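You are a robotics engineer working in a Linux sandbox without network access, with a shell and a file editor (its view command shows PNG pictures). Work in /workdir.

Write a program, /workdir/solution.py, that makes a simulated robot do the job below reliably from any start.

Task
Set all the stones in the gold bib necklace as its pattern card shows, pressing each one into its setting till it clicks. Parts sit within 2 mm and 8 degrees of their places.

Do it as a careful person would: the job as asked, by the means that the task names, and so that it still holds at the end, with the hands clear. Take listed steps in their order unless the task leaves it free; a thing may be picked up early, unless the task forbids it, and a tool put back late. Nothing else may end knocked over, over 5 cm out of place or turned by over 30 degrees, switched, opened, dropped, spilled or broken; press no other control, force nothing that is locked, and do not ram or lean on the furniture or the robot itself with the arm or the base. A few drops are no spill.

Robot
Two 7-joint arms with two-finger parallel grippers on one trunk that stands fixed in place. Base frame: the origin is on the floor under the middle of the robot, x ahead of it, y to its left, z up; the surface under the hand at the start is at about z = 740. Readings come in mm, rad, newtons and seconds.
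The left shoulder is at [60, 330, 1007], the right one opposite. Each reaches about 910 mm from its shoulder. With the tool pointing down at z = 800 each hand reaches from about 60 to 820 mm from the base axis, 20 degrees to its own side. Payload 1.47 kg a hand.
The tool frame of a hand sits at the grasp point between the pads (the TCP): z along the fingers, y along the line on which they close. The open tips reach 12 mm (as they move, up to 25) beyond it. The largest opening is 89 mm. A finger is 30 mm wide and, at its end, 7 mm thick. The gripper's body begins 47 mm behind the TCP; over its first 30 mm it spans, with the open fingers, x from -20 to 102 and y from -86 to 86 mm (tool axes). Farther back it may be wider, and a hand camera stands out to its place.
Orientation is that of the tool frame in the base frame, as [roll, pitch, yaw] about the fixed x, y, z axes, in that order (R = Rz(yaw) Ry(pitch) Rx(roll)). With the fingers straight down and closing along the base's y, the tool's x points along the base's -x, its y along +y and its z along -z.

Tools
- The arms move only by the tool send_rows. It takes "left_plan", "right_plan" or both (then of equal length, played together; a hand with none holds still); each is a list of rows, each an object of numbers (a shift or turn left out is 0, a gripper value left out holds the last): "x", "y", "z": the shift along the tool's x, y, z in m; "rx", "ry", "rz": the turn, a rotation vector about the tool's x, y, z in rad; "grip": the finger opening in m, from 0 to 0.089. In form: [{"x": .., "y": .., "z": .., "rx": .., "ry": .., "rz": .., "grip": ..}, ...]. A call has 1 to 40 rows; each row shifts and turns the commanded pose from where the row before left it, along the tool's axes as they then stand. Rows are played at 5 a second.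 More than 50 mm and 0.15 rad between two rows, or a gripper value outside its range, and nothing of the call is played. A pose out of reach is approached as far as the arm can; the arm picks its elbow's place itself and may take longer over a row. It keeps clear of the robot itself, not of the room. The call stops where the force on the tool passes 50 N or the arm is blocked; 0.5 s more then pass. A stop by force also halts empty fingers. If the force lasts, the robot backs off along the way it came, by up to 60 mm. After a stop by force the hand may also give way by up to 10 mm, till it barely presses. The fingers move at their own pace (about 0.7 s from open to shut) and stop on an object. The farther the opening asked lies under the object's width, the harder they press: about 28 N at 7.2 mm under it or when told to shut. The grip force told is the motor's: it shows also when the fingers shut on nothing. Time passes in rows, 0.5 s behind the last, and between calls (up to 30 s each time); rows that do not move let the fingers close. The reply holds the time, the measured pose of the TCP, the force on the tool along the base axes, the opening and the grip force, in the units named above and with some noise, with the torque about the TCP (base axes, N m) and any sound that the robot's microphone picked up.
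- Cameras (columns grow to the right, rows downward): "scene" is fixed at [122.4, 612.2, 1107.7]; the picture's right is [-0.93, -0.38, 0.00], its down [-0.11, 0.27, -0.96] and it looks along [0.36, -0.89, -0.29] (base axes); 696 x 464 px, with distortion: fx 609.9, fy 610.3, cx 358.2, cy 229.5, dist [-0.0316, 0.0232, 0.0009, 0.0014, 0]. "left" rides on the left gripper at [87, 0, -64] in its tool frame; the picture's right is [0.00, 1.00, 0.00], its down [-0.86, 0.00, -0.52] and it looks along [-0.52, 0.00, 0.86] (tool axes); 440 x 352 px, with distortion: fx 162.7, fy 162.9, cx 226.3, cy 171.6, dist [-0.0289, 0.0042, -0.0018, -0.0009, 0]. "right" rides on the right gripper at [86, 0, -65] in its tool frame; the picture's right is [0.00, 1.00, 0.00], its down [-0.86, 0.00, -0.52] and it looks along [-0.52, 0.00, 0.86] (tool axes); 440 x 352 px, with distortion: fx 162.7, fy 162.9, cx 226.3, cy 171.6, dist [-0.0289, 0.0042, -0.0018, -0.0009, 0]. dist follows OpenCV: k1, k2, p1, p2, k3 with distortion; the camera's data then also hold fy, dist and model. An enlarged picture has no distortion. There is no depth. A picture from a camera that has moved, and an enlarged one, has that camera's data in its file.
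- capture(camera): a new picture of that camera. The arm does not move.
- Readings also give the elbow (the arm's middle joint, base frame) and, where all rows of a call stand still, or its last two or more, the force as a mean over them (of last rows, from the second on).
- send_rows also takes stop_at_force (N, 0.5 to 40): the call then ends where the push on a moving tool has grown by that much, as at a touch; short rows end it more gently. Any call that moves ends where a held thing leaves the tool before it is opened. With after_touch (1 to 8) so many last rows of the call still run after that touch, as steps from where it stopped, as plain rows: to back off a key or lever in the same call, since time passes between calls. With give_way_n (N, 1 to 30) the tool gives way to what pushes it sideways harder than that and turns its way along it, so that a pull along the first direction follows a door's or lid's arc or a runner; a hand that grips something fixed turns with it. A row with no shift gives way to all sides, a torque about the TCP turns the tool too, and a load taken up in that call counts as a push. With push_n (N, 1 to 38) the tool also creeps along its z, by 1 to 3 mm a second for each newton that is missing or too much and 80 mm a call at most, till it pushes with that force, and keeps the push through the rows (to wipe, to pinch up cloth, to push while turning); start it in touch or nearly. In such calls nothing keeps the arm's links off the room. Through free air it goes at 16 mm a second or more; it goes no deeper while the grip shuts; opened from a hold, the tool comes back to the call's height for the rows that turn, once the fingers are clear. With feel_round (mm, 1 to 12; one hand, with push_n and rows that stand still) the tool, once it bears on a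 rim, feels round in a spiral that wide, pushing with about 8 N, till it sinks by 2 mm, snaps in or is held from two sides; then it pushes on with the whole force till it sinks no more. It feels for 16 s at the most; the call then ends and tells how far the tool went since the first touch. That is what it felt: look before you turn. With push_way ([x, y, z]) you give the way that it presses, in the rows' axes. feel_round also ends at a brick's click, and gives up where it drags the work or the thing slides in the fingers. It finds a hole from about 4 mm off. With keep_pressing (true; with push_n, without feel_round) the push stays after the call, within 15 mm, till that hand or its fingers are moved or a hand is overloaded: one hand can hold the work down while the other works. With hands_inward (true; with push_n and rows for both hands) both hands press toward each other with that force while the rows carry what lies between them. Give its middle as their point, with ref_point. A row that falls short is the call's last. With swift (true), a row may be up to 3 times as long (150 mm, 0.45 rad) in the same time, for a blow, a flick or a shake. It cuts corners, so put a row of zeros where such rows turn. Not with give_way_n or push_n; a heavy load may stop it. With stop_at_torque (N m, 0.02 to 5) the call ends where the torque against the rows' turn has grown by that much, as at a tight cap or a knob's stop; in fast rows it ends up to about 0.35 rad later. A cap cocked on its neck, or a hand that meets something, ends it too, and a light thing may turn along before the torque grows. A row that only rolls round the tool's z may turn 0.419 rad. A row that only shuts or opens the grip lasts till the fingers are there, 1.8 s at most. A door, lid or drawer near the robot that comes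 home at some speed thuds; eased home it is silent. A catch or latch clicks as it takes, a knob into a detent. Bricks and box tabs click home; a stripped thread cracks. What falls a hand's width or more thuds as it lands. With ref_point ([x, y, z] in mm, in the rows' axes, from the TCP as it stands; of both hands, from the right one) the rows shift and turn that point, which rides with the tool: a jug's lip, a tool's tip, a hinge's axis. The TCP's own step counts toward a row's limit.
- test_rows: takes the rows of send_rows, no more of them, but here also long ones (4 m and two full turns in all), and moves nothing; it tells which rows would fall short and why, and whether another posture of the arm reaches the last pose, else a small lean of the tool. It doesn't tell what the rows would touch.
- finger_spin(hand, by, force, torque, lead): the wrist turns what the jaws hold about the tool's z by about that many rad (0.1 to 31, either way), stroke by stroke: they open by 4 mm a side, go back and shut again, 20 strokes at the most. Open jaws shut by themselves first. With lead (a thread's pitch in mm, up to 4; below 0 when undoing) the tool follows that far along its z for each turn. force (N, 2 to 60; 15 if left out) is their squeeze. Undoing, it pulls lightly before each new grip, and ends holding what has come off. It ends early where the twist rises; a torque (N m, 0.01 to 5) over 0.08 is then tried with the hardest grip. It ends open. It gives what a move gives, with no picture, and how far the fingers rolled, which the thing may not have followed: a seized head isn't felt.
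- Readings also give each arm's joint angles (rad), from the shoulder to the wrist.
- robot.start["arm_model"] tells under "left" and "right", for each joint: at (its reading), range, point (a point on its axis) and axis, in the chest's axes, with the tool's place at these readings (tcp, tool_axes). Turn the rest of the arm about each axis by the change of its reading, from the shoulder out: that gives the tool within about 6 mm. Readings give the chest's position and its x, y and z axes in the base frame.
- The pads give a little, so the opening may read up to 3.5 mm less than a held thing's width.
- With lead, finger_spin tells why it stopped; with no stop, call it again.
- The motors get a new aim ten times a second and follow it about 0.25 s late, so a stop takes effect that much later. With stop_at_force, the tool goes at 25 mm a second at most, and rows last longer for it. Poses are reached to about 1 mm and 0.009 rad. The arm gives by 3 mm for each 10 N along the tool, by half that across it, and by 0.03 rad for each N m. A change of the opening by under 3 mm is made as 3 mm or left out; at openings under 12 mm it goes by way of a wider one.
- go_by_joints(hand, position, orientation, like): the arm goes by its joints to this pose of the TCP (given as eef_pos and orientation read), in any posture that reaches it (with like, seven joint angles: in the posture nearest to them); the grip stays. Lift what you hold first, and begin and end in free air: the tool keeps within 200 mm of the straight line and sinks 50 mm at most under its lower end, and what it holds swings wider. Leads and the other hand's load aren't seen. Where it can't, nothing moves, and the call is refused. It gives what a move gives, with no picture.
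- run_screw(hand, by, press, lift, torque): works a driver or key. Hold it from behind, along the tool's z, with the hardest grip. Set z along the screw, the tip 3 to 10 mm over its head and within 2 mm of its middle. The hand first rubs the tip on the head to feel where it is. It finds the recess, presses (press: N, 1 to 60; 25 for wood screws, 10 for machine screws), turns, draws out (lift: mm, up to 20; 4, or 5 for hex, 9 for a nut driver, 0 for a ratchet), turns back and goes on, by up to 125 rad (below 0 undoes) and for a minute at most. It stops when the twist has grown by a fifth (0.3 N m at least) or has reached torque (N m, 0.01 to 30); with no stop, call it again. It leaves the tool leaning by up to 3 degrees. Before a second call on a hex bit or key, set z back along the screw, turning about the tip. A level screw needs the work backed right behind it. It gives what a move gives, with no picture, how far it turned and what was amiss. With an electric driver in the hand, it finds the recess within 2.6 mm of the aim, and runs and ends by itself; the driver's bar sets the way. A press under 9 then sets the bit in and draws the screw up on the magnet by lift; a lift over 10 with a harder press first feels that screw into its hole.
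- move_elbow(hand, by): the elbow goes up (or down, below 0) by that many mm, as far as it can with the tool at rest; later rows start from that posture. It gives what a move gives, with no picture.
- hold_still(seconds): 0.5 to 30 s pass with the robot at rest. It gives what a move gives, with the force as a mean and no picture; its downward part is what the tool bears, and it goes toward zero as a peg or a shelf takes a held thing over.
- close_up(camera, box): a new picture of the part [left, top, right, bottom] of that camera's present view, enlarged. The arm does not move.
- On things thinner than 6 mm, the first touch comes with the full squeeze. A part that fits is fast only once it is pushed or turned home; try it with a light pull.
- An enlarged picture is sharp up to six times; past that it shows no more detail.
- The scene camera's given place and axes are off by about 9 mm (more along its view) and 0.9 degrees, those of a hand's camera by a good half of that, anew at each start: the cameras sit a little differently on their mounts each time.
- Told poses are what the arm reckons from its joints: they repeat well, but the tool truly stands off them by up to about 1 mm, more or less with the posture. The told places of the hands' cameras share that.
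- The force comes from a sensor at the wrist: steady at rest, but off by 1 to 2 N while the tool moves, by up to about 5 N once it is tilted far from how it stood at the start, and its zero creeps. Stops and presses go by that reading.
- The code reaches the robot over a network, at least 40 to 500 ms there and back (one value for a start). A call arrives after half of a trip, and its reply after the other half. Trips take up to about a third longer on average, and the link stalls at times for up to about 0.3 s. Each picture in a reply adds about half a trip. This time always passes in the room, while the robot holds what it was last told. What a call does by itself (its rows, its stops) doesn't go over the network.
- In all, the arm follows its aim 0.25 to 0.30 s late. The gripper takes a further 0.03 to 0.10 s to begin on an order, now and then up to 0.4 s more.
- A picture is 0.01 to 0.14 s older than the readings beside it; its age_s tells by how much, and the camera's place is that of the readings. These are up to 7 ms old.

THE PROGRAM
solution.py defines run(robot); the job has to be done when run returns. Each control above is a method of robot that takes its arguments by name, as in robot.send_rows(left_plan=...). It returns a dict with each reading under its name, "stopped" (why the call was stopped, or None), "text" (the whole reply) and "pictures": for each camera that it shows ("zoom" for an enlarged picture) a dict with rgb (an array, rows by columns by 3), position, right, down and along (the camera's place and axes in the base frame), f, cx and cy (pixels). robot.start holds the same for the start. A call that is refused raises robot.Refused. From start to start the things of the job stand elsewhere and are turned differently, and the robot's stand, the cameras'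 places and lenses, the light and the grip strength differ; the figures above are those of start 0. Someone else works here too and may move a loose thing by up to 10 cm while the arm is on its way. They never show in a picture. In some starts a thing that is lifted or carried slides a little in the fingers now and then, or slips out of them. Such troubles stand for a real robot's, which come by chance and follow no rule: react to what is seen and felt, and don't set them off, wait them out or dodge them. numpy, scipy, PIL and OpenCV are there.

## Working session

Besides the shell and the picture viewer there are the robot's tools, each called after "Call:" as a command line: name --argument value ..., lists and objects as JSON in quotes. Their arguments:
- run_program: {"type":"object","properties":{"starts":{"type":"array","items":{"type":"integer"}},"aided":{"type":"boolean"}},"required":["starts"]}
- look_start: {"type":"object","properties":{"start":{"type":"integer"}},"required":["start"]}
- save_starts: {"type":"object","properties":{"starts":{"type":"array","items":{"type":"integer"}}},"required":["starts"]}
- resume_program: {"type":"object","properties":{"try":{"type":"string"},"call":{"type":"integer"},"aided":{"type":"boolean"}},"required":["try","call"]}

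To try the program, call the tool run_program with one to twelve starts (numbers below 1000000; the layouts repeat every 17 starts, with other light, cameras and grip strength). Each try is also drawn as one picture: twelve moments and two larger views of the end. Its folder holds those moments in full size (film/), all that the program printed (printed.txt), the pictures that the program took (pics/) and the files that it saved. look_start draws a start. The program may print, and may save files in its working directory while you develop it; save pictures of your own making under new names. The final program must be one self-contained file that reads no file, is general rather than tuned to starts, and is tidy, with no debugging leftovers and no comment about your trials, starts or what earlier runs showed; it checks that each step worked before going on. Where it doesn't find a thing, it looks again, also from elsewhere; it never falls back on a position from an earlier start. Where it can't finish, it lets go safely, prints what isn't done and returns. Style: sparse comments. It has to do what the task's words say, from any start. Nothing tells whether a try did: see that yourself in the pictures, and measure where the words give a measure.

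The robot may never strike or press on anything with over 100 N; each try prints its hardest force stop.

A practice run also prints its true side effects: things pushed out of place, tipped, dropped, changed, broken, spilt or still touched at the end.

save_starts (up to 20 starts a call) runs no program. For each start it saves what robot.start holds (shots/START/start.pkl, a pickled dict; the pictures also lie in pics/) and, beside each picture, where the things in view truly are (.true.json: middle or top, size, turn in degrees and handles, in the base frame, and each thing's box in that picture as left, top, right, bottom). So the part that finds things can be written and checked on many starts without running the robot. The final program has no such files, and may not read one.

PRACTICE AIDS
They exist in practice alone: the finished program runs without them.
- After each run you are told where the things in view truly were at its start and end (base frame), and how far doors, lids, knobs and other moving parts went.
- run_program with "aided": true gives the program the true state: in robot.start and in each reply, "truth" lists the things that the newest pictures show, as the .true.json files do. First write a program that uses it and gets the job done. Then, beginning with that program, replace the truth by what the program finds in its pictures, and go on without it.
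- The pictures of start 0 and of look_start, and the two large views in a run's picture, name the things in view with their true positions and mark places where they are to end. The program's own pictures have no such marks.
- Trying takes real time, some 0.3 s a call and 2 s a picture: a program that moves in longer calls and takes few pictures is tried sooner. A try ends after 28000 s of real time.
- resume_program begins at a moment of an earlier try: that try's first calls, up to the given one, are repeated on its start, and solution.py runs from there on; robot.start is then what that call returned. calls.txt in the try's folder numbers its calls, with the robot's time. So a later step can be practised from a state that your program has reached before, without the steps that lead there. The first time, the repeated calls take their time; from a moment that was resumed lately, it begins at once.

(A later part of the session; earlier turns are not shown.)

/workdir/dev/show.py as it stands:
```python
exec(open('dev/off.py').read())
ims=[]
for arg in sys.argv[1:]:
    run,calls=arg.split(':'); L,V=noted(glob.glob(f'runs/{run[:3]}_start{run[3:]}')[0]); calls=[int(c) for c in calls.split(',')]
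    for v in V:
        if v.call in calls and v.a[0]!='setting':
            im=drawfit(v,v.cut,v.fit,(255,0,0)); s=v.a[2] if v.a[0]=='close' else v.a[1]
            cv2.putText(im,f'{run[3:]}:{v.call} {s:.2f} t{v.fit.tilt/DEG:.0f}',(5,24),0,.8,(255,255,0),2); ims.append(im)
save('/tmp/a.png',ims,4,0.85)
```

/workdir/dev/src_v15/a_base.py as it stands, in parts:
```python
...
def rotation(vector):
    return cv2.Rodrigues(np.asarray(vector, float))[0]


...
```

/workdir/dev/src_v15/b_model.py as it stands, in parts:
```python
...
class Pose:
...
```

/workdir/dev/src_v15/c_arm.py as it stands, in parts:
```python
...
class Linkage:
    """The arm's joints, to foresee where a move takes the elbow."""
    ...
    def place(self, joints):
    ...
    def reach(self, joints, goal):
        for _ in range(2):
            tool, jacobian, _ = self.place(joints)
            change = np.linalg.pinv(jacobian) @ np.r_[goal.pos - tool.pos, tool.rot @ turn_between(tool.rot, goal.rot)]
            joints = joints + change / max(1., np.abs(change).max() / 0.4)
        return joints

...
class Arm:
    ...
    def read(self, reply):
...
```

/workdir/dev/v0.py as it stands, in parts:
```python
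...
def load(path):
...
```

```bash
cd /workdir; cat dev/story.py; for s in 147 163; do echo "== $s"; grep -n -E "LAID|picked|close teardrop|set down|STOP|HEARD.*(thud|pop)" runs/015_start$s/notes.txt | awk '/LAID 4/{f=1} f' | head -42 | cut -c1-190; done
```

```text
import sys,glob,pickle,numpy as np
for run in sorted(glob.glob(f'runs/{sys.argv[1]}_*')):
    N=pickle.load(open(run+'/notes.pkl','rb')); S={}; idx=None; last=None
    for n in N:
        a=n['a']
        if a[0]=='calibrated': O=a[1]
        if a[0]=='close': last=a
        if a[0]=='inspect': idx=a[1]; cur=f'({last[3][0]-O[0]:.0f},{last[3][1]-O[1]:.0f},{last[3][2]:.0f} t{last[5]:.0f} s{last[2]:.2f})' 
        if a[0]=='inspect' and a[2]<0.3 and idx in S: S[idx].append('?')
        if a[0]=='LAID': S[a[1]]=[f'{a[2]} @{n["call"]}:']
        if a[0]=='STOP' and 'held thing' in a[2]: S.setdefault(idx,[]).append(f'SLIP@{n["call"]}')
        if idx in S:
            if a[0]=='picked': S[idx].append(cur+(f'X{a[2][2]:.0f}' if a[3]>4.5 else 'MISS' if not a[7] or a[3]<-10 else f'roll{a[6]:.0f}' if a[6] else 'F' if a[5] else 'r'))
            if a[0]=='pressed': S[idx].append('SET' if a[2] else 'noclick')
    print(run)
    for i,s in S.items(): print('  ',i,' '.join(s[:9]),*(['...',len(s),s[-1]] if len(s)>9 else []))
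== 147
114:[213 354s] LAID 4 teardrop -92 -115 True [ 577.4 -288.7  783.6]
117:[223 364s] close teardrop 0.207 [500.49 148.12 744.  ] [1.43 7.47 0.  ] 0.000
118:[224 364s] close teardrop 0.445 [ 569.77 -303.44  739.97] [-2.17  2.26 -0.03] 90.738
120:[230 384s] close teardrop 0.496 [ 569.88 -303.43  739.86] [ 0.11  0.01 -0.14] 92.470
123:[233 392s] picked [-89.93   0.  ] [-0.17  0.73 16.14] 7.392 [ 8.84 -4.27 35.59] False 0.000 False 0.000 3.952
124:[237 395s] close teardrop 0.526 [ 569.86 -303.3   739.84] [-0.02  0.13 -0.16] 92.364
127:[242 406s] picked [-89.93 -10.  ] [-0.16  1.08  0.03] -9.017 [ 6.03 -4.35 19.28] False 0.000 True 0.000 3.710
128:[245 413s] set down [ 642.4 -169.9  787.8] True
129:[249 418s] close teardrop 0.655 [ 639.65 -178.85  759.9 ] [-1.31 -5.42 -0.1 ] 91.598
131:[251 424s] close teardrop 0.585 [ 639.52 -178.58  759.95] [-0.13  0.27 -0.05] 91.299
133:[254 431s] picked [-109.17    0.  ] [-0.02 -0.12 -0.65] 0.229 [-0.11 -5.07 19.03] False 0.000 True 0.000 13.541
134:[257 436s] set down [ 640.7 -173.2  787.3] True
136:[263 446s] close teardrop 0.600 [ 641.07 -172.89  759.92] [ 0.1   0.54 -0.08] 91.385
138:[266 453s] picked [-109.73    0.  ] [-0.57  0.19 -0.52] 0.607 [ 0.01 -5.73 19.11] False 0.000 True 0.000 13.547
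139:[269 458s] set down [ 641.4 -172.7  787.3] True
141:[275 468s] close teardrop 0.593 [ 641.2  -173.3   759.93] [ 0.13  0.09 -0.07] 91.325
143:[278 476s] picked [-109.67    0.  ] [-0.    0.1  -0.43] 0.622 [ 0.15 -5.17 19.22] False 0.000 True 0.000 13.550
144:[281 481s] set down [ 640.8 -173.   787.7] True
146:[287 491s] close teardrop 0.607 [ 640.77 -173.2   759.93] [-0.47  0.14 -0.07] 91.308
148:[290 499s] picked [-110.49    0.  ] [-0.17  0.4  -0.13] 0.226 [ 0.39 -5.43 19.52] False 0.000 True 0.000 13.550
149:[293 504s] set down [ 641.3 -172.8  788. ] True
151:[299 514s] close teardrop 0.590 [ 641.13 -173.24  759.93] [ 0.13  0.23 -0.07] 91.452
153:[302 522s] picked [-109.69    0.  ] [ 0.07 -0.16 -0.13] 0.191 [-0.07 -5.09 19.48] False 0.000 True 0.000 13.540
154:[305 527s] set down [ 641.7 -173.6  787.7] True
158:[313 539s] close teardrop 0.579 [ 641.37 -173.25  759.91] [ 0.43  0.09 -0.09] 91.807
160:[316 546s] picked [-109.88    0.  ] [ 0.43  0.05 -0.11] 0.504 [ 0.2  -4.7  19.48] False 0.000 True 0.000 13.524
161:[319 551s] set down [ 641.2 -173.1  787.7] True
163:[325 561s] close teardrop 0.570 [ 641.5  -173.05  759.93] [ 0.26  0.23 -0.07] 91.731
165:[328 567s] picked [-109.69    0.  ] [0.3  0.25 0.17] 0.523 [ 0.38 -4.9  19.78] False 0.000 True 0.000 13.521
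166:[331 572s] set down [ 641.8 -173.5  787.9] True
171:[342 591s] picked [ 84.58 -20.  ] [ 0.19 -0.32 -0.22] 0.000 [ 9.38 -0.26 28.19] False 0.000 True 0.000 2.806
172:[345 597s] set down [ 693.6 -173.9  789.9] True
175:[352 607s] picked [-5.48  0.  ] [-0.12  0.27 -0.8 ] -0.000 [ 0.14  0.31 27.2 ] True 0.000 True 0.000 3.500
191:[377 641s] picked [-88.84 -15.  ] [ 0.03 -0.11 -0.13] -0.000 [ 8.61  0.05 27.92] False 0.000 True 0.000 3.388
192:[380 648s] set down [ 694.2 -174.   789.3] True
195:[387 657s] picked [1.21 0.  ] [ 0.55  0.04 -0.6 ] -0.000 [-0.49  0.13 27.4 ] True 0.000 True 0.000 3.500
210:[411 690s] picked [-9.23  0.  ] [-0.01  0.05  0.3 ] 0.265 [-0.04  0.09 28.3 ] True 0.000 True 0.000 3.500
228:[438 728s] picked [ 73.73 -10.  ] [0.31 0.53 0.58] -0.135 [ 7.85 -0.14 28.18] False 0.000 True 0.000 3.984
229:[442 744s] LAID 8 big round -147 144 True [530.2 -24.4 781.3]
237:[460 773s] picked [-52.62   0.  ] [0.29 0.23 0.4 ] -0.135 [ 0.06  0.27 28.4 ] True 0.000 True 0.000 3.500
256:[488 813s] picked [ 28.44 -10.  ] [ 0.26  0.27 -0.12] -0.193 [ 8.1   0.13 27.4 ] False 0.000 True 0.000 3.984
257:[491 820s] set down [ 691.6 -176.9  788.5] True
== 163
125:[235 482s] LAID 4 teardrop -46 -133 True [ 631.3 -311.3  774.4]
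128:[245 494s] close teardrop 0.365 [ 627.84 -321.39  740.  ] [-0.15 -0.07  0.  ] 0.000
131:[248 512s] close teardrop 0.699 [ 627.03 -319.05  739.98] [-0.82  2.34 -4.02] 179.814
134:[253 528s] picked [90.39  0.  ] [ 0.01  0.45 -0.68] -0.133 [-5.41  0.02 15.86] False 0.000 True 0.000 7.433
135:[256 535s] set down [ 641.4 -170.1  787.3] True
136:[260 542s] close teardrop 0.719 [ 639.63 -175.49  759.96] [-1.11  0.34 -0.04] 179.497
138:[262 548s] close teardrop 0.503 [ 639.2  -174.59  759.75] [-0.44  0.9  -0.25] 177.230
140:[265 557s] picked [-48.56 -30.  ] [-0.11  0.19  0.2 ] -0.166 [ 0.14  0.04 21.79] False 81.000 True 0.000 2.672
143:[270 571s] set down [ 638.9 -197.6  787.3] True
145:[276 582s] close teardrop 0.623 [ 641.72 -167.27  759.87] [ 0.97  8.57 -0.13] 178.970
147:[278 589s] close teardrop 0.527 [ 641.94 -167.68  759.65] [ 0.22 -0.42 -0.35] 176.387
149:[281 596s] picked [ 81.06 -30.  ] [0.12 0.12 0.  ] -0.276 [-0.26 -0.17 21.67] False 81.000 True 0.000 2.758
150:[284 605s] set down [ 639.2 -197.9  787.2] True
152:[290 617s] close teardrop 0.141 [ 649.49 -176.01  760.  ] [ 8.62 -0.21 -0.  ] 0.000
157:[299 627s] close teardrop 0.184 [498.41 132.32 744.  ] [-1.09  1.44  0.  ] 0.000
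158:[300 627s] close teardrop 0.132 [712.65 142.51 744.  ] [ 0.45 10.14  0.  ] 0.000
159:[302 627s] close teardrop 0.405 [ 645.72 -162.23  757.56] [-0.62 -0.11 -2.44] 13.459
161:[307 651s] close teardrop 0.746 [ 645.57 -161.99  759.97] [-0.15  0.25 -0.03] 179.623
163:[309 658s] close teardrop 0.522 [ 645.33 -163.04  759.65] [-0.24 -1.06 -0.35] 176.295
165:[312 667s] picked [ 75.7 -30. ] [ 0.2  -0.51  0.4 ] -0.258 [ 0.46 -0.4  21.73] False 81.000 True 0.000 2.803
169:[318 680s] set down [ 638.8 -198.1  787.1] True
172:[325 695s] close teardrop 0.731 [ 644.65 -167.8   759.95] [ 3.81  8.12 -0.05] 179.418
174:[327 702s] close teardrop 0.524 [ 644.55 -168.52  759.71] [-0.09 -0.73 -0.29] 176.759
176:[330 711s] picked [ 73.68 -30.  ] [-0.1   0.27  0.34] -0.181 [-0.16  0.19 22.08] False 81.000 True 0.000 2.740
177:[333 720s] set down [ 638.7 -197.8  787.3] True
179:[339 733s] close teardrop 0.729 [ 642.29 -165.94  759.94] [ 1.31  9.88 -0.06] 179.548
181:[341 741s] close teardrop 0.524 [ 641.99 -166.95  759.73] [-0.31 -1.02 -0.27] 176.939
183:[344 750s] picked [ 74.9 -30. ] [ 0.2   0.24 -0.08] -0.158 [-0.37 -0.12 21.76] False 81.000 True 0.000 2.679
184:[347 758s] set down [ 638.9 -197.4  787. ] True
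186:[353 772s] close teardrop 0.722 [ 644.11 -162.66  759.95] [ 3.15 13.16 -0.05] 179.534
188:[355 779s] close teardrop 0.530 [ 644.12 -163.68  759.71] [ 0.01 -1.02 -0.29] 176.759
190:[358 788s] picked [ 79.43 -30.  ] [ 0.43 -0.03 -0.06] -0.173 [-0.13 -0.38 21.64] False 81.000 True 0.000 2.723
191:[361 797s] set down [ 639.1 -197.3  787.2] True
193:[367 810s] close teardrop 0.739 [ 641.21 -166.71  759.97] [ 0.28  9.12 -0.03] 179.601
195:[369 816s] close teardrop 0.547 [ 641.08 -167.06  759.69] [-0.13 -0.36 -0.31] 176.795
197:[372 826s] picked [ 78.23 -30.  ] [ 0.34  0.1  -0.04] -0.262 [-0.2  -0.42 21.7 ] False 81.000 True 0.000 2.721
198:[375 834s] set down [ 639.6 -197.2  787.2] True
203:[386 858s] picked [ 94.8 -20. ] [0.33 0.19 0.38] -0.000 [ 9.36 -0.25 28.84] False 0.000 True 0.000 2.806
204:[390 875s] LAID 5 small square -31 161 True [633.8 -13.5 775.7]
214:[410 917s] picked [-8.23  0.  ] [ 0.26 -0.07 -0.24] -0.075 [-0.23  0.05 16.25] False 0.000 True 0.000 7.467
215:[413 926s] set down [ 693.4 -173.8  787.9] True
222:[424 949s] picked [-89.67 -30.  ] [-0.27  0.27 -0.11] -0.084 [ 0.18 -0.16 21.34] False 81.000 True 0.000 3.084
```

```bash
cd /workdir; for s in 150 157; do echo "== $s"; grep -n -E "LAID|picked|close teardrop|set down|STOP|HEARD.*(thud|pop)" runs/015_start$s/notes.txt | awk '/LAID 4/{f=1} f' | head -24 | cut -c1-170; done; echo; grep -n -B6 -A4 "STOP" runs/015_start153/notes.txt | cut -c1-260 | head -40; python3 - <<'EOF'
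import pickle,numpy as np
L=pickle.load(open('runs/015_start160/log.pkl','rb'))
for i,(n,kw,o) in enumerate(L):
    if 'right_elbow' in o and o['right_elbow'][1]<-430: print(i,n,o['right_elbow'],o['right_eef_pos'],o['right_joint angles'],len(kw.get('right_plan',[])))
EOF
```

```text
== 150
121:[226 370s] LAID 4 teardrop -105 137 True [ 569.2 -134.   781.1]
124:[236 380s] close teardrop 0.189 [500.61  34.62 744.  ] [-0.62 -0.89  0.  ] 0.000
125:[237 380s] close teardrop 0.128 [718.91  27.66 744.  ] [ 2.3  -5.58  0.  ] 0.000
126:[238 380s] close teardrop 0.176 [ 601.96 -527.92  744.  ] [-5.98  5.08  0.  ] 0.000
127:[240 380s] close teardrop 0.202 [ 646.7  -349.37  764.8 ] [5.09 5.32 0.  ] 0.000
129:[249 404s] close teardrop 0.626 [ 581.91 -128.23  743.45] [ 0.72 -1.43 -0.55] 171.840
131:[255 422s] close teardrop 0.664 [ 581.67 -127.53  743.16] [-0.24  0.7  -0.84] 179.614
134:[260 435s] picked [59.31  0.  ] [ 0.03 -0.27  3.04] -0.288 [ 0.25 -0.17 19.55] False 0.000 True 0.000 7.415
135:[263 442s] set down [ 642.3 -275.4  790.5] True
136:[267 447s] close teardrop 0.717 [ 643.42 -274.24  759.96] [ 1.11  0.58 -0.04] 179.580
138:[269 454s] close teardrop 0.587 [ 642.03 -273.75  759.76] [-1.4   0.49 -0.24] 177.570
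140:[272 462s] picked [-90.86 -30.  ] [ 0.04  0.35 -0.02] -0.321 [ 0.17 -0.03 21.56] False 81.000 True 0.000 2.670
143:[277 475s] set down [ 640.7 -296.6  787.7] True
145:[283 486s] close teardrop 0.306 [ 645.47 -258.51  760.  ] [ 3.15 16.31 -0.  ] 0.000
147:[285 494s] close teardrop 0.690 [ 645.35 -256.81  759.95] [-0.12  1.7  -0.05] 179.401
149:[287 498s] close teardrop 0.559 [ 645.24 -255.89  759.74] [-0.11  0.91 -0.26] 177.220
151:[290 506s] picked [-88.49 -30.  ] [-0.43  0.29  0.21] -0.318 [ 0.21 -0.48 21.75] False 81.000 True 0.000 2.729
152:[293 516s] set down [ 640.3 -296.5  787.5] True
154:[299 526s] close teardrop 0.176 [ 644.96 -270.34  760.  ] [ 2.81  4.22 -0.  ] 0.000
159:[308 535s] close teardrop 0.177 [501.01  35.19 744.  ] [-0.2 -1.1  0. ] 0.000
160:[309 535s] close teardrop 0.133 [715.74  33.04 744.  ] [-0.14  0.    0.  ] 0.000
161:[310 535s] close teardrop 0.176 [ 601.66 -530.41  744.  ] [-7.19  2.24  0.  ] 0.000
163:[313 548s] close teardrop 0.697 [ 641.71 -256.66  759.93] [-1.18 -1.01 -0.07] 179.211
165:[315 554s] close teardrop 0.547 [ 640.97 -255.35  759.74] [-0.74  1.31 -0.26] 177.353
== 157
96:[173 269s] LAID 4 teardrop -83 131 False [639.8 -41.1 786.5]
97:[181 275s] close teardrop 0.439 [606.26 -54.07 739.98] [ 0.43 -3.65 -0.02] 90.490
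99:[187 290s] close teardrop 0.148 [595.4  -46.68 740.  ] [-10.86   7.39  -0.  ] 0.000
101:[193 298s] close teardrop 0.211 [551.28 144.95 744.  ] [ 0.98 -0.28  0.  ] 0.000
102:[194 298s] close teardrop 0.435 [606.2  -54.07 739.97] [ 1.11 -3.51 -0.03] 90.458
109:[221 348s] close teardrop 0.556 [606.71 -53.52 739.9 ] [ 0.51  0.56 -0.1 ] 92.362
112:[224 355s] picked [90.52 10.  ] [0.57 0.06 6.08] 7.906 [-8.2  -1.94 25.09] False 0.000 False 0.000 -1.121
113:[228 359s] close teardrop 0.528 [606.78 -53.66 739.89] [ 0.07 -0.15 -0.11] 92.859
116:[232 368s] picked [90.52 25.  ] [0.23 0.05 2.11] 7.947 [-6.8  -1.66 23.19] False 0.000 False 0.000 -1.654
117:[236 375s] close teardrop 0.112 [594.46 -39.17 740.  ] [-12.32  14.49  -0.  ] 0.000
119:[242 384s] close teardrop 0.199 [551.74 144.41 744.  ] [3.04 0.02 0.  ] 0.000
120:[243 384s] close teardrop 0.125 [766.19 137.5  744.  ] [1.82 0.11 0.  ] 0.000
121:[244 384s] close teardrop 0.451 [606.53 -54.15 739.96] [ 1.17 -3.32 -0.04] 90.963
123:[254 406s] close teardrop 0.188 [543.95 147.66 744.  ] [-1.47  3.86  0.  ] 0.000
126:[265 419s] close teardrop 0.203 [552.49 145.62 744.  ] [2.55 0.16 0.  ] 0.000
131:[275 443s] close teardrop 0.592 [606.76 -53.51 739.91] [ 0.23  0.63 -0.09] 91.862
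134:[278 451s] picked [90.52 10.  ] [0.02 1.25 5.87] 7.903 [-9.21 -1.41 24.77] False 0.000 False 0.000 -1.145
135:[282 454s] close teardrop 0.526 [606.71 -53.96 739.9 ] [-0.05 -0.45 -0.1 ] 92.585
138:[285 462s] picked [90.52 20.  ] [-0.08  0.29  3.18] 7.927 [-7.55 -1.45 23.45] False 0.000 False 0.000 -1.479
139:[289 469s] close teardrop 0.172 [606.06 -49.24 740.  ] [-0.65  4.72 -0.  ] 0.000
144:[298 480s] close teardrop 0.198 [548.61 143.22 744.  ] [-0.94  5.28  0.  ] 0.000
145:[299 480s] close teardrop 0.126 [763.96 137.2  744.  ] [-0.11 -0.34  0.  ] 0.000
146:[300 480s] close teardrop 0.445 [606.14 -54.29 739.97] [ 0.23 -1.28 -0.03] 90.737
147:[302 480s] close teardrop 0.205 [ 696.63 -247.58  764.8 ] [4.88 5.35 0.  ] 0.000

65-[136 228s]   load [-4.65 -1.3  16.39] [ 0.28  0.3  -1.55] [-0.62 -0.44 -7.98]
66-[136 228s] pressed 2 True
67-[140 232s] track [0.85 0.43 0.  ] -0.003 330
68-[142 236s] close oval 0.564 [ 443.8  -323.74  742.94] [ 3.72 -0.03 -1.06] 161.448
69-[142 236s] inspect 3 0.564 0.065
70-[144 244s] floor 3.263
71:[146 246s] STOP send_rows stopped in row 1 (right hand): the force on the tool passed its limit at 55 N (the readings are from after the stop); the commanded pose is now the measured one
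72-[146 246s] picked [49.52  0.  ] [0.1  0.94 6.36] -14.685 [ 0.79 -0.03 22.11] False 0.000 False 0.000 7.968
73-[154 253s] close oval 0.445 [ 435.02 -321.51  744.  ] [-0.05 -0.05  0.  ] 0.000
74-[158 253s] survey 8 {3: ([435.0, -322.0, 744.0], 0.45)}
75-[167 260s] survey 8 {3: ([435.0, -322.0, 744.0], 0.45)}
651 send_rows: [233.1, -499.9, 1178.9] [591.9, -274.7, 884.2] [-0.993, 0.92, 1.435, 1.841, -0.967, 1.3, 0.719] 14
653 go_by_joints: [217.1, -446.0, 1232.1] [591.4, -274.5, 883.9] [-0.887, 0.63, 1.178, 1.871, -0.665, 1.098, 0.552] 0
```

```bash
cd /workdir; python3 dev/story.py 015 | cut -c1-330; python3 dev/story.py 014 | grep -E "roll7|runs" | cut -c1-300
```

```text
runs/015_start139
   3 oval @145: (-60,129,740 t180 s0.65)r (-28,-4,761 t177 s0.63)MISS (-49,2,761 t177 s0.64)MISS ? (10,3,760 t178 s0.59)roll81 (-23,11,761 t177 s0.62)MISS (-26,14,760 t177 s0.60)roll81 (-27,13,760 t177 s0.60)roll81 ... 13 SET
   4 teardrop @361: (-108,-149,744 t179 s0.57)r (23,0,760 t178 s0.62)roll81 (20,9,760 t178 s0.62)roll81 (17,13,760 t177 s0.60)roll81 (23,13,760 t178 s0.62)MISS (19,7,760 t178 s0.57)roll81 (22,4,760 t177 s0.60)roll81 (26,9,760 t178 s0.59)MISS ... 14 SET
   8 big round @687: (-78,187,744 t0 s0.53)F SET
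   11 small round @803: (-59,-161,744 t0 s0.52)r (23,-1,760 t0 s0.52)F SET
runs/015_start144
   0 hexagon @49: (-25,127,739 t141 s0.71)X11 (-25,126,741 t40 s0.62)r (-31,7,760 t0 s0.60)F SET
   1 big square @124: (-71,157,744 t0 s0.58)F (-29,1,760 t0 s0.61)F SET
   2 oval @188: (-181,213,744 t0 s0.49)r (-29,-1,760 t0 s0.48)F SET
   10 small round @519: (-14,-36,760 t0 s0.49)F SET
runs/015_start145
   5 small square @216: (-99,-131,740 t179 s0.82)r (-28,3,760 t178 s0.68)roll81 (-29,-1,760 t89 s0.66)roll50 (-29,-4,760 t0 s0.56)F SET
   6 small square @299: (-145,-136,740 t179 s0.66)r (-29,2,760 t177 s0.59)roll81 (-28,-0,760 t90 s0.66)roll50 (-30,-4,760 t0 s0.54)F SET
   9 small round @448: (-152,-178,744 t91 s0.48)X-0 (-151,-178,745 t92 s0.52)X0 (-151,-178,745 t91 s0.57)X0 (-152,-178,745 t91 s0.55)X-0 (-152,-179,744 t90 s0.53)X0 (-152,-179,744 t89 s0.52)X0 (-152,-179,744 t89 s0.51)X-1 (-152,-179,744 t89 s0.50)X-0 ... 13 SET
   12 small round @629: (-8,-49,760 t90 s0.50)roll50 (-30,-4,760 t0 s0.51)F SET
runs/015_start147
   2 oval @98: (11,-243,744 t0 s0.45)r (-29,3,760 t0 s0.45)F SET
   4 teardrop @213: (-100,-129,740 t92 s0.50)X16 (-100,-129,740 t92 s0.53)r (-30,-4,760 t91 s0.59)r (-29,1,760 t91 s0.60)r (-29,1,760 t91 s0.59)r (-29,1,760 t91 s0.61)r (-29,1,760 t91 s0.59)r (-29,1,760 t92 s0.58)r ... 30 (-32,0,760 t91 s0.60)r
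   8 big round @442: (-144,197,744 t0 s0.51)F SET
   12 small round @585: (-77,130,740 t0 s0.50)X13 (-77,130,740 t0 s0.49)X7 (-77,129,740 t0 s0.52)r (23,0,760 t0 s0.49)F SET
runs/015_start150
   3 oval @147: (-21,151,740 t90 s0.61)r (-27,0,760 t90 s0.59)roll50 (-31,-8,760 t0 s0.46)F SET
   4 teardrop @226: (-88,147,743 t180 s0.66)r (-28,1,760 t178 s0.59)roll81 (-25,19,760 t177 s0.56)roll81 ? (-29,20,760 t177 s0.55)roll81 (-35,14,760 t177 s0.53)roll81 (-25,11,760 t177 s0.60)roll81 (-25,15,760 t177 s0.59)roll81 ... 31 (-29,-0,760 t91 s0.62)r
   9 small round @526: (-220,-157,744 t0 s0.50)r (-3,-28,760 t0 s0.51)F SET
   12 small round @674: ? ? ? ? ? ? ? ? ... 21 SET
runs/015_start153
   2 oval @94: (-217,218,744 t0 s0.43)r (-28,1,760 t0 s0.45)F SET
   3 oval @275: (-51,-141,740 t95 s0.55)r (-27,-1,760 t90 s0.53)roll50 (-29,-6,760 t0 s0.44)F SET
   10 small round @563: (-29,-131,740 t0 s0.50)X13 (-30,-130,740 t0 s0.47)r (-27,1,760 t0 s0.47)F SET
   11 small round @624: (-150,121,740 t94 s0.64)r (-27,1,760 t90 s0.60)roll50 (-30,-5,760 t0 s0.43)F SET
runs/015_start155
   1 big square @77: (-48,-123,740 t180 s0.71)r (-28,4,760 t178 s0.64)roll81 (-28,-1,760 t90 s0.63)roll50 (-30,-6,760 t0 s0.57)F SET
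   7 big round @346: (-137,160,744 t0 s0.52)F SET
   8 big round @395: (8,-40,760 t178 s0.54)roll81 (-28,14,760 t177 s0.58)roll81 (-28,11,760 t178 s0.58)roll81 (-28,9,760 t178 s0.59)roll81 (-27,12,760 t177 s0.58)roll81 (-29,13,760 t177 s0.58)roll81 (-27,13,760 t177 s0.58)roll81 (-28,15,760 t177 s0.60)roll81 ... 30 SET
   12 small round @652: (-58,-174,744 t0 s0.49)r (-5,-27,760 t0 s0.44)F SET
runs/015_start157
   4 teardrop @173: ? (-114,118,740 t92 s0.56)X6 (-114,118,740 t93 s0.53)X2 ? (-114,118,740 t92 s0.59)X6 (-114,118,740 t93 s0.53)X3 ? ? ... 30 ?
   7 big round @449: (-127,163,744 t0 s0.53)F SET
   10 small round @694: (-143,130,740 t161 s0.57)r (-33,-1,760 t0 s0.52)F SET
   11 small round @758: (-81,-161,744 t0 s0.50)r (-30,-2,760 t0 s0.47)F SET
runs/015_start160
   2 oval @107: (-191,223,744 t0 s0.42)r (-29,-1,760 t0 s0.43)F SET
   3 oval @165: ? (-1,121,742 t179 s0.63)MISS (-16,118,740 t179 s0.60)r (-29,-0,760 t176 s0.45)roll81 (-28,-7,760 t90 s0.50)roll50 (-31,-6,760 t0 s0.44)F SET
   4 teardrop @300: (-125,-173,744 t180 s0.60)r (-28,5,760 t179 s0.61)roll81 (-25,-3,760 t90 s0.57)roll50 (-28,1,760 t0 s0.54)F SET
   11 small round @590: (-98,-168,744 t0 s0.49)r (-27,1,760 t0 s0.46)F SET
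runs/015_start163
   2 oval @121: (-186,226,744 t0 s0.41)r (-29,-2,760 t0 s0.45)F SET
   4 teardrop @235: (-42,-144,740 t180 s0.70)r (-30,-0,760 t177 s0.50)roll81 (-27,7,760 t176 s0.53)roll81 ? (-24,12,760 t176 s0.52)roll81 (-25,6,760 t177 s0.52)roll81 (-27,8,760 t177 s0.52)roll81 (-25,11,760 t177 s0.53)roll81 ... 30 (-32,-3,760 t90 s0.58)r
   5 small square @390: (-34,165,744 t179 s0.72)r (24,2,760 t175 s0.61)roll81 (24,-0,760 t90 s0.68)roll50 (22,-6,760 t0 s0.55)F SET
   7 big round @517: ? (-141,170,744 t0 s0.56)F SET
runs/014_start136
runs/014_start139
   3 oval @144: (-75,129,740 t179 s0.63)r (-28,-3,760 t177 s0.62)roll78 (-12,16,761 t91 s0.59)r (-29,0,760 t90 s0.51)roll50 (-31,-9,760 t0 s0.44)F SET
   8 big round @401: (-67,223,744 t180 s0.68)r (-29,-0,760 t177 s0.67)roll78 (-29,12,760 t177 s0.65)roll78 (-29,13,760 t177 s0.65)roll78 (-20,-7,760 t91 s0.57)roll50 (-30,-10,760 t0 s0.51)F SET
runs/014_start142
   6 small square @273: (-32,129,740 t179 s0.74)r (-27,-1,760 t177 s0.66)roll78 (-30,-2,760 t90 s0.64)roll50 (-30,-3,760 t0 s0.53)F SET
runs/014_start144
   0 hexagon @50: (2,122,740 t180 s0.73)r (-30,-4,760 t178 s0.69)roll78 (-33,-4,760 t90 s0.68)roll50 (-31,-5,760 t0 s0.57)F SET
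   1 big square @142: (-85,163,744 t178 s0.64)r (-29,-0,760 t178 s0.66)roll78 (-32,-2,760 t90 s0.68)roll50 (-30,-5,760 t0 s0.57)F SET
runs/014_start145
   5 small square @211: (-93,-135,740 t179 s0.82)r (-28,5,760 t177 s0.62)roll78 (-29,-1,760 t89 s0.69)roll50 (-28,-6,760 t0 s0.56)F SET
runs/014_start147
   2 oval @140: (17,145,744 t0 s0.40)F (-29,1,760 t176 s0.53)roll78 (-29,14,760 t176 s0.48)roll78 (-26,11,760 t177 s0.58)roll78 (-28,-2,760 t90 s0.59)roll50 (-30,-4,760 t0 s0.45)F SET
   4 teardrop @300: (-43,157,744 t178 s0.62)r (-29,1,760 t179 s0.58)roll78 ? (-28,25,760 t179 s0.57)roll78 ? (-26,25,760 t179 s0.58)roll78 ? (-29,25,760 t179 s0.59)roll78 ... 20 (-31,33,760 t0 s0.50)X4
runs/014_start150
runs/014_start152
   5 small square @214: ? (-82,121,740 t180 s0.74)r (-28,-5,760 t177 s0.73)roll78 (-26,-2,760 t90 s0.65)roll50 (-28,-7,760 t0 s0.51)F SET
```

```bash
cd /workdir; sed -n 1,200p runs/015_start153/notes.txt | grep -v "  load\|swivel" | sed -n '4,8p;52,75p' | cut -c1-330; python3 dev/calls.py 2>&1 | tail -1; cat dev/calls.py; python3 dev/show.py 015153:142,154,158
```

```text
[23 36s] close small round 0.416 [ 367.38 -352.63  744.  ] [-0.29 -0.08  0.  ] 0.000
[24 36s] close small round 0.360 [306.8   -4.07 744.  ] [-0.06 -0.19  0.  ] 0.000
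[24 36s] survey 4 {1: ([407.0, -1.0, 744.0], 0.58), 0: ([360.0, -401.0, 744.0], 0.5), 6: ([409.0, -410.0, 744.0], 0.5), 12: ([466.0, -368.0, 744.0], 0.42), 5: ([406.0, 49.0, 744.0], 0.47), 3: ([305.0, 46.0, 744.0], 0.43), 10: ([456.0, 51.0, 744.0], 0.41), 4: ([417.0, -360.0, 744.0], 0.43), 8: ([357.0, -3.0, 744.0], 0.41), 9: ([3
[26 55s] close hexagon 0.618 [ 361.56 -405.89  744.  ] [ 1.98 -4.41 -0.  ] 0.000
[26 55s] inspect 0 0.618 0.086
[129 219s] landed [ 0.23  0.26 -0.  ]
[132 221s] close oval 0.496 [ 413.79 -135.12  764.8 ] [ 0.47  0.38 -0.  ] 0.000
[132 221s] inspect 2 0.496 0.134
[136 228s] HEARD snap
[136 228s] pressed 2 True
[140 232s] track [0.85 0.43 0.  ] -0.003 330
[142 236s] close oval 0.564 [ 443.8  -323.74  742.94] [ 3.72 -0.03 -1.06] 161.448
[142 236s] inspect 3 0.564 0.065
[144 244s] floor 3.263
[146 246s] STOP send_rows stopped in row 1 (right hand): the force on the tool passed its limit at 55 N (the readings are from after the stop); the commanded pose is now the measured one
[146 246s] picked [49.52  0.  ] [0.1  0.94 6.36] -14.685 [ 0.79 -0.03 22.11] False 0.000 False 0.000 7.968
[154 253s] close oval 0.445 [ 435.02 -321.51  744.  ] [-0.05 -0.05  0.  ] 0.000
[158 253s] survey 8 {3: ([435.0, -322.0, 744.0], 0.45)}
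[167 260s] survey 8 {3: ([435.0, -322.0, 744.0], 0.45)}
[177 268s] survey 8 {3: ([435.0, -322.0, 744.0], 0.45)}
[179 275s] close oval 0.479 [ 438.25 -324.31  744.  ] [ 3.22 -2.8  -0.  ] 0.000
[179 275s] inspect 3 0.479 0.052
[182 284s] floor 2.500
[184 286s] picked [-4.09  0.  ] [1.05 0.71 5.1 ] -8.000 [-1.23  0.73 33.09] True 0.000 False 0.000 3.500
[192 291s] close oval 0.450 [ 434.51 -320.78  744.  ] [-0.03 -0.03  0.  ] 0.000
[196 291s] survey 8 {3: ([435.0, -321.0, 744.0], 0.45)}
[202 299s] close oval 0.450 [ 433.45 -321.08  740.  ] [-0.17 -0.14  0.  ] 0.000
[206 299s] survey 8 {3: ([433.0, -321.0, 740.0], 0.45)}
[215 307s] survey 8 {3: ([433.0, -321.0, 740.0], 0.45)}
IndexError: list index out of range
import sys,pickle,numpy as np
np.set_printoptions(suppress=True,precision=1,linewidth=250)
L=pickle.load(open(sys.argv[1]+'/log.pkl','rb'))
for i in range(int(sys.argv[2]),int(sys.argv[3])+1):
    n,kw,o=L[i]
    if 'right_eef_pos' not in o: print(i,n,kw); continue
    rows=kw.get('right_plan',[])
    g=[round(r['grip']*1000,1) for r in rows if 'grip' in r]
    print(i,n,len(rows),'g',g[-1:] ,'f',kw.get('stop_at_force',''),'t',round(o['clock'],1),np.array(o['right_eef_pos']),np.round(np.degrees(o['right_orientation'])),'w',o['right_gripper_width'],o['right_gripper_force'],'F',np.array(o['right_contact_force']),(o.get('stopped') or '')[:70],o.get('heard') or '')
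```

View /tmp/a.png

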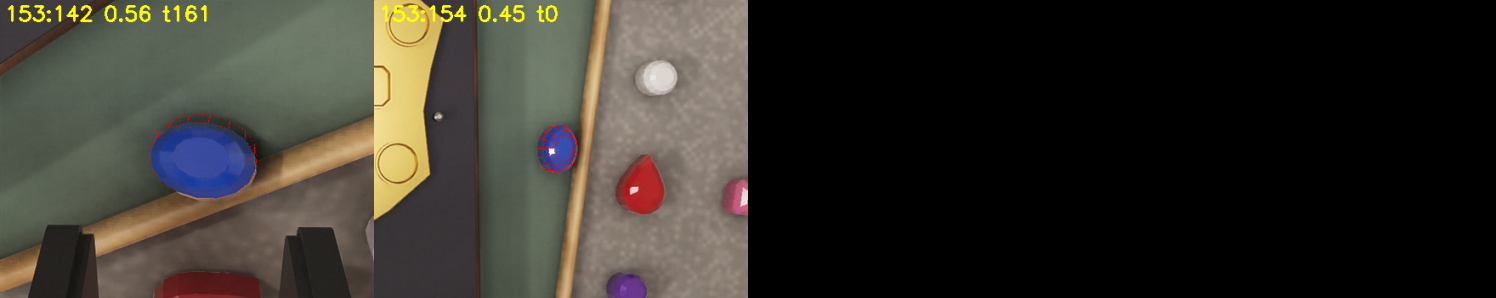

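```bash
cd /workdir; python3 - <<'EOF'
import pickle,numpy as np
np.set_printoptions(suppress=True,precision=2,linewidth=250)
L=pickle.load(open('runs/015_start160/log.pkl','rb'))
for i in range(640,657):
    n,kw,o=L[i]
    if 'right_elbow' in o: print(i,n,len(kw.get('right_plan',[])),np.round(o['right_elbow']),np.round(o['right_eef_pos']),np.round(np.degrees(o['right_orientation'])),np.array(o['right_joint angles']),kw.get('like') and np.array(kw['like']))
    else: print(i,n)
import glob
for f in sorted(glob.glob('runs/01[2-5]_*/log.pkl')):
    N=pickle.load(open(f[:-7]+'notes.pkl','rb')); O=[n['a'][1] for n in N if n['a'][0]=='calibrated'][-1]
    L=pickle.load(open(f,'rb')); E=np.array([o['right_elbow'] for _,_,o in L if 'right_elbow' in o]); m=E[:,1].min()-(O[1]-187)
    sw=[n for n in N if n['a'][0]=='swivel']; bad=[(n['call'],round(float(np.abs(n['a'][1]).max()),2)) for n in sw if np.abs(n['a'][1]).max()>0.15]
    if m<25 or bad: print(f[5:17],'margin',round(m),'swings',len(sw),'missed',bad)
EOF
```

```text
640 send_rows: 4 [ 300. -294. 1179.] [ 692. -198.  805.] [180.   0.  11.] [ 0.12  0.78  0.12  1.39 -0.1   0.98  0.07] None
641 send_rows: 6 [ 302. -294. 1177.] [ 693. -197.  800.] [180.  -0.  11.] [ 0.12  0.79  0.12  1.39 -0.1   0.97  0.07] None
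642 send_rows: 5 [ 302. -294. 1177.] [ 693. -197.  800.] [180.  -0.  11.] [ 0.12  0.79  0.12  1.39 -0.1   0.97  0.07] None
643 send_rows: 5 [ 302. -294. 1177.] [ 693. -197.  800.] [180.  -0.  11.] [ 0.12  0.79  0.12  1.39 -0.1   0.96  0.07] None
644 send_rows: 5 [ 301. -294. 1178.] [ 693. -197.  800.] [180.  -1.  11.] [ 0.12  0.78  0.12  1.4  -0.1   0.95  0.07] None
645 send_rows: 5 [ 300. -294. 1179.] [ 693. -197.  800.] [180.  -1.  11.] [ 0.12  0.78  0.12  1.41 -0.1   0.94  0.07] None
646 send_rows: 5 [ 300. -294. 1180.] [ 692. -197.  799.] [180.  -1.  11.] [ 0.12  0.78  0.12  1.42 -0.1   0.93  0.07] None
647 send_rows: 5 [ 300. -294. 1179.] [ 692. -196.  807.] [180.   0.  11.] [ 0.12  0.78  0.12  1.39 -0.1   0.98  0.07] None
648 send_rows: 1 [ 298. -294. 1182.] [ 692. -197.  813.] [180.   0.  11.] [ 0.12  0.77  0.12  1.38 -0.1   0.99  0.07] None
649 send_rows: 6 [ 197. -322. 1271.] [ 591. -274.  884.] [-180.    0.    0.] [ 0.03  0.3   0.08  1.9  -0.03  0.94  0.12] None
650 close_up:
651 send_rows: 14 [ 233. -500. 1179.] [ 592. -275.  884.] [180.  -0.   0.] [-0.99  0.92  1.44  1.84 -0.97  1.3   0.72] None
652 close_up:
653 go_by_joints: 0 [ 217. -446. 1232.] [ 591. -274.  884.] [180.  -0.   0.] [-0.89  0.63  1.18  1.87 -0.67  1.1   0.55] [-0.88  0.62  1.17  1.88 -0.65  1.09  0.54]
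654 go_by_joints: 0 [ 204. -384. 1262.] [ 592. -275.  884.] [180.  -0.   0.] [-0.6   0.41  0.79  1.9  -0.35  0.97  0.34] [-0.63  0.41  0.82  1.9  -0.37  0.98  0.36]
655 go_by_joints: 0 [ 199. -345. 1270.] [ 592. -275.  885.] [180.  -0.   0.] [-0.25  0.32  0.39  1.9  -0.15  0.94  0.21] [-0.28  0.32  0.42  1.91 -0.17  0.94  0.22]
656 go_by_joints: 0 [ 196. -315. 1271.] [ 592. -274.  884.] [180.  -0.   0.] [ 0.11  0.3  -0.    1.91 -0.01  0.93  0.11] [ 0.11  0.3  -0.    1.91 -0.01  0.93  0.11]
012_start100 margin 23 swings 9 missed [(389, 0.42), (390, 0.36), (391, 0.24)]
012_start101 margin 5 swings 5 missed []
012_start102 margin 25 swings 4 missed []
012_start103 margin 8 swings 39 missed [(259, 0.18), (265, 0.44), (376, 0.42), (377, 0.6)]
012_start104 margin 4 swings 5 missed []
012_start105 margin 99 swings 10 missed [(9, 0.19)]
012_start111 margin 65 swings 9 missed [(21, 0.42), (22, 0.43)]
013_start119 margin 18 swings 31 missed []
013_start120 margin 3 swings 24 missed []
013_start122 margin 96 swings 46 missed [(269, 0.49), (270, 0.43), (515, 0.28), (516, 0.71)]
013_start127 margin 22 swings 54 missed [(8, 0.5), (9, 0.37), (152, 0.17), (575, 0.57), (636, 0.17), (637, 0.16)]
013_start128 margin 60 swings 28 missed [(19, 0.28)]
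013_start130 margin 19 swings 36 missed []
013_start133 margin 68 swings 15 missed [(21, 0.42), (22, 0.85)]
014_start136 margin 16 swings 69 missed [(240, 0.28), (408, 0.26), (645, 0.28), (713, 0.28), (714, 0.71), (715, 0.68), (759, 0.42), (857, 0.28), (858, 0.16)]
014_start142 margin -4 swings 13 missed []
014_start144 margin -3 swings 31 missed [(146, 0.42), (147, 0.85), (148, 1.27), (149, 1.7), (601, 0.16)]
014_start145 margin 63 swings 40 missed [(22, 0.47)]
014_start147 margin -55 swings 60 missed [(878, 0.29)]
014_start150 margin 81 swings 14 missed [(19, 0.28)]
015_start139 margin 85 swings 63 missed [(8, 0.19), (9, 0.21), (183, 0.28), (184, 0.71), (185, 1.13), (516, 0.28), (517, 0.71), (518, 1.13), (519, 1.04)]
015_start144 margin 23 swings 41 missed [(177, 0.19), (305, 0.18), (472, 0.15)]
015_start145 margin 67 swings 40 missed [(22, 0.46), (25, 0.16)]
015_start147 margin 27 swings 31 missed [(103, 0.17)]
015_start150 margin 80 swings 42 missed [(19, 0.28), (1040, 0.18)]
015_start153 margin 17 swings 24 missed []
015_start155 margin 27 swings 37 missed [(553, 0.21)]
015_start157 margin 24 swings 71 missed [(762, 0.17), (763, 0.3), (764, 0.29)]
015_start160 margin -39 swings 18 missed []
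015_start163 margin 18 swings 71 missed []
```

```bash
cd /workdir; python3 - <<'EOF'
import pickle,numpy as np
np.set_printoptions(suppress=True,precision=3,linewidth=250)
L=pickle.load(open('runs/015_start160/log.pkl','rb'))
n,kw,o=L[651]
for r in kw['right_plan']: print(np.array(list(r.values())))
print(o['text'][:900]); print(L[649][2]['clock'],o['clock'])
EOF
grep -E "^\[(64[89]|65[0-9]) " runs/015_start160/notes.txt | cut -c1-200
```

```text
[ 0.    -0.     0.018  0.     0.     0.     0.024]
[ 0.    -0.     0.034  0.     0.     0.     0.024]
[ 0.    -0.     0.018  0.     0.     0.     0.024]
[ 0.     0.     0.     0.    -0.     0.142  0.024]
[ 0.     0.     0.    -0.    -0.     0.313  0.024]
[ 0.     0.     0.     0.    -0.     0.313  0.024]
[ 0.     0.     0.     0.    -0.     0.142  0.024]
[ 0.009 -0.002 -0.     0.    -0.039  0.     0.024]
[ 0.023 -0.006 -0.001 -0.    -0.097  0.     0.024]
[ 0.03  -0.008 -0.004 -0.    -0.126 -0.     0.024]
[ 0.029 -0.008 -0.008 -0.    -0.126 -0.     0.024]
[ 0.022 -0.006 -0.009  0.    -0.097  0.     0.024]
[ 0.008 -0.002 -0.004  0.    -0.039 -0.     0.024]
[0.    0.    0.    0.    0.    0.    0.024]
clock: 1250.7
left_eef_pos: [330.5, 310.1, 1119.3]
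left_orientation: [-3.14, 0.0, -3.14]
left_contact_force: [-0.8, -0.3, 0.0]
left_torque: [0.06, -0.12, 0.0]
left_gripper_width: 88.7
left_gripper_force: 0.1
left_joint angles: [0.375, -0.693, -0.185, 2.185, -0.117, 1.641, -2.916]
left_elbow: [-73.0, 393.0, 1265.8]
right_eef_pos: [591.9, -274.7, 884.2]
right_orientation: [3.136, -0.007, 0.002]
right_contact_force: [-0.5, -0.9, -0.8]
right_torque: [0.13, -0.06, 0.0]
right_gripper_width: 24.1
right_gripper_force: 0.0
right_joint angles: [-0.993, 0.92, 1.435, 1.841, -0.967, 1.3, 0.719]
right_elbow: [233.1, -499.9, 1178.9]
right joints allow a turn about the tool's z of: [2.618, -3.84]
the right forearm leant on something, up to 23 N
chest position: [0.1, 0.4, 1007.0]
chest axes: [[1.0, 0.0, -0.0001], [0.0, 1.0, -0.0002], [0.0001, 0.0002, 1.0]]
stops so far: 1
stopped in row 2 (right hand): t
1247.2 1250.7
[650 1247s] track [-1.3   1.16  0.  ] 0.003 327
[651 1251s] STOP send_rows stopped in row 2 (right hand): the arm was blocked; the commanded pose is now the measured one
[652 1251s] close small round 0.541 [ 691.09 -347.58  764.8 ] [-0.58  3.2   0.  ] 152.140
[652 1251s] inspect 12 0.541 0.621
[653 1256s] swivel [-0.    0.01  0.01 -0.   -0.01  0.01  0.01] [-0.5  0.2 -0.3] [217.1, -446.0, 1232.1]
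[654 1258s] swivel [ 0.03 -0.01 -0.03  0.    0.02 -0.01 -0.02] [ 0.4 -0.2 -0.5] [204.1, -383.9, 1262.0]
[655 1259s] swivel [ 0.02  0.   -0.03 -0.01  0.01  0.01 -0.01] [ 0.1 -0.5  0.4] [199.0, -345.1, 1270.0]
[656 1261s] swivel [-0.    0.   -0.   -0.01  0.    0.01 -0.  ] [-0.1  0.3  0. ] [195.9, -314.9, 1271.0]
[658 1265s] close small round 0.164 [ 696.23 -332.9   767.5 ] [ 5.14 14.68  2.7 ] 0.000
[658 1265s] inspect 12 0.164 0.896
```

```bash
cd /workdir; cat > dev/t17.py <<'EOF'
exec(open('dev/off.py').read())
import multiprocessing as mp
def one(f):
    L=pickle.load(open(f,'rb')); K=Linkage(L[0][2]); K.limits=np.array(L[0][2]['arm_model']['right']['range']).T; q=np.array(L[0][2]['right_joint angles']); out=[]
    for i,(n,kw,o) in enumerate(L[1:],1):
        if 'right_joint angles' not in o: continue
        q1=np.array(o['right_joint angles']); rows=kw.get('right_plan')
        lean=[l for l in o['text'].split('\n') if 'leant' in l]
        if rows and (lean or not o.get('stopped')) and sum(abs(r['x'])+abs(r['y'])+abs(r['z'])+abs(r['rz'])+abs(r['ry']) for r in rows)>0.03:
            T=K.place(q)[0]; p=q; Q=[q]
            for r in rows:
                T=T@Pose(np.array([r[a]*1000 for a in 'xyz']),rotation([r[a] for a in('rx','ry','rz')])); p=K.reach(p,T); Q.append(p)
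            Q=np.array(Q); e=K.place(p)[2]; e1=K.place(q1)[2]
            out.append((f[5:17],i,len(rows),np.linalg.norm(e-e1),q,Q,q1,e,e1,lean))
        elif lean: print(f,i,n,lean)
        q=q1
    return out
with mp.Pool(2) as P: R=sum(P.map(one,sorted(glob.glob('runs/01[2-5]_*/log.pkl'))),[])
pickle.dump(R,open('/tmp/elbows.pkl','wb'))
d=np.array([r[3] for r in R]); print(len(R),[(t,(d>t).sum()) for t in (10,20,30,50,80,120)])
print(np.array(pickle.load(open('shots/0/start.pkl','rb'))['arm_model']['right']['range']).T)
np.set_printoptions(precision=2)
for r in R:
    if r[3]>45 or r[9]: print(r[0],r[1],r[2],round(r[3]),'from',r[4],'pred',r[5][-1],'got',r[6],r[7].round(),r[8].round(),r[9])
EOF
OMP_NUM_THREADS=1 timeout 570 python3 dev/t17.py
```

```text
6511 [(10, np.int64(20)), (20, np.int64(13)), (30, np.int64(9)), (50, np.int64(9)), (80, np.int64(5)), (120, np.int64(5))]
[[-3.054 -2.025 -3.054 -0.052 -3.054 -1.658 -3.054]
 [ 3.054  2.059  3.054  3.159  3.054  3.107  3.054]]
012_start101 445 12 61 from [-0.17  0.82  0.05  1.42 -0.46  0.99 -1.2 ] pred [ 0.24  1.13  0.04  0.74 -0.33  1.45 -1.  ] got [ 0.24  1.33  0.08  0.37 -0.38  1.61 -1.06] [ 339. -261. 1085.] [ 347. -255. 1025.] []
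012_start103 266 4 278 from [ 0.25  1.36  0.54  0.35 -0.84  1.63 -1.11] pred [ 0.46  1.7   0.77 -0.48 -0.78  1.79 -1.42] got [-0.23  0.97  0.75  1.25 -0.67  1.16 -0.98] [ 300. -171.  933.] [ 325. -354. 1140.] []
012_start103 374 13 58 from [ 0.21  0.44 -0.23  2.1  -0.41  0.66 -1.21] pred [ 0.36  1.54 -0.22  0.01 -0.1   1.71 -1.26] got [ 0.36  1.34 -0.11  0.37 -0.23  1.56 -1.2 ] [ 340. -237.  966.] [ 340. -231. 1023.] []
012_start103 378 4 202 from [ 0.38  1.34 -0.21  0.41 -0.13  1.52 -1.21] pred [ 0.28  1.66 -0.26 -0.24 -0.08  1.83 -1.27] got [ 0.44  0.99 -0.26  1.04 -0.12  1.25 -1.22] [ 340. -264.  930.] [ 312. -226. 1126.] []
014_start144 150 5 70 from [ 1.14 -0.01 -0.73  2.28 -0.19  0.63  0.55] pred [ 1.04 -0.46 -0.57  2.43 -0.74  0.74  0.93] got [ 1.09 -0.22 -0.63  2.36 -0.53  0.65  0.82] [  39. -422. 1289.] [  76. -365. 1302.] ['the right forearm leant on something, up to 56 N']
014_start147 876 3 64 from [-0.04  1.32  1.2   0.76 -1.07  1.89  0.17] pred [ 0.4   1.47  0.85  0.01 -0.93  2.14 -0.14] got [ 0.2   1.4   1.07  0.36 -1.04  2.01  0.01] [ 316. -178. 1001.] [ 339. -228. 1032.] []
014_start147 879 4 359 from [ 0.2   1.4   1.07  0.36 -1.04  2.01  0.01] pred [ 0.8   1.55  1.38 -0.73 -1.46  1.76 -0.43] got [-0.49  1.22  1.34  1.47 -1.18  1.44  0.4 ] [ 228.  -84. 1004.] [ 331. -416. 1096.] []
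015_start155 672 1 146 from [ 0.22  1.31  0.25  0.39 -0.37  1.56 -0.82] pred [ 0.31  1.55  0.64 -0.1  -0.78  1.77 -0.91] got [ 0.07  1.12  0.45  0.8  -0.54  1.42 -0.72] [ 330. -210.  970.] [ 342. -289. 1092.] []
015_start160 651 14 206 from [ 0.03  0.3   0.08  1.9  -0.03  0.94  0.12] pred [-0.22  1.24  0.14  0.55  0.22  1.74  0.76] got [-0.99  0.92  1.44  1.84 -0.97  1.3   0.72] [ 349. -386. 1052.] [ 233. -501. 1179.] ['the right forearm leant on something, up to 23 N']
```

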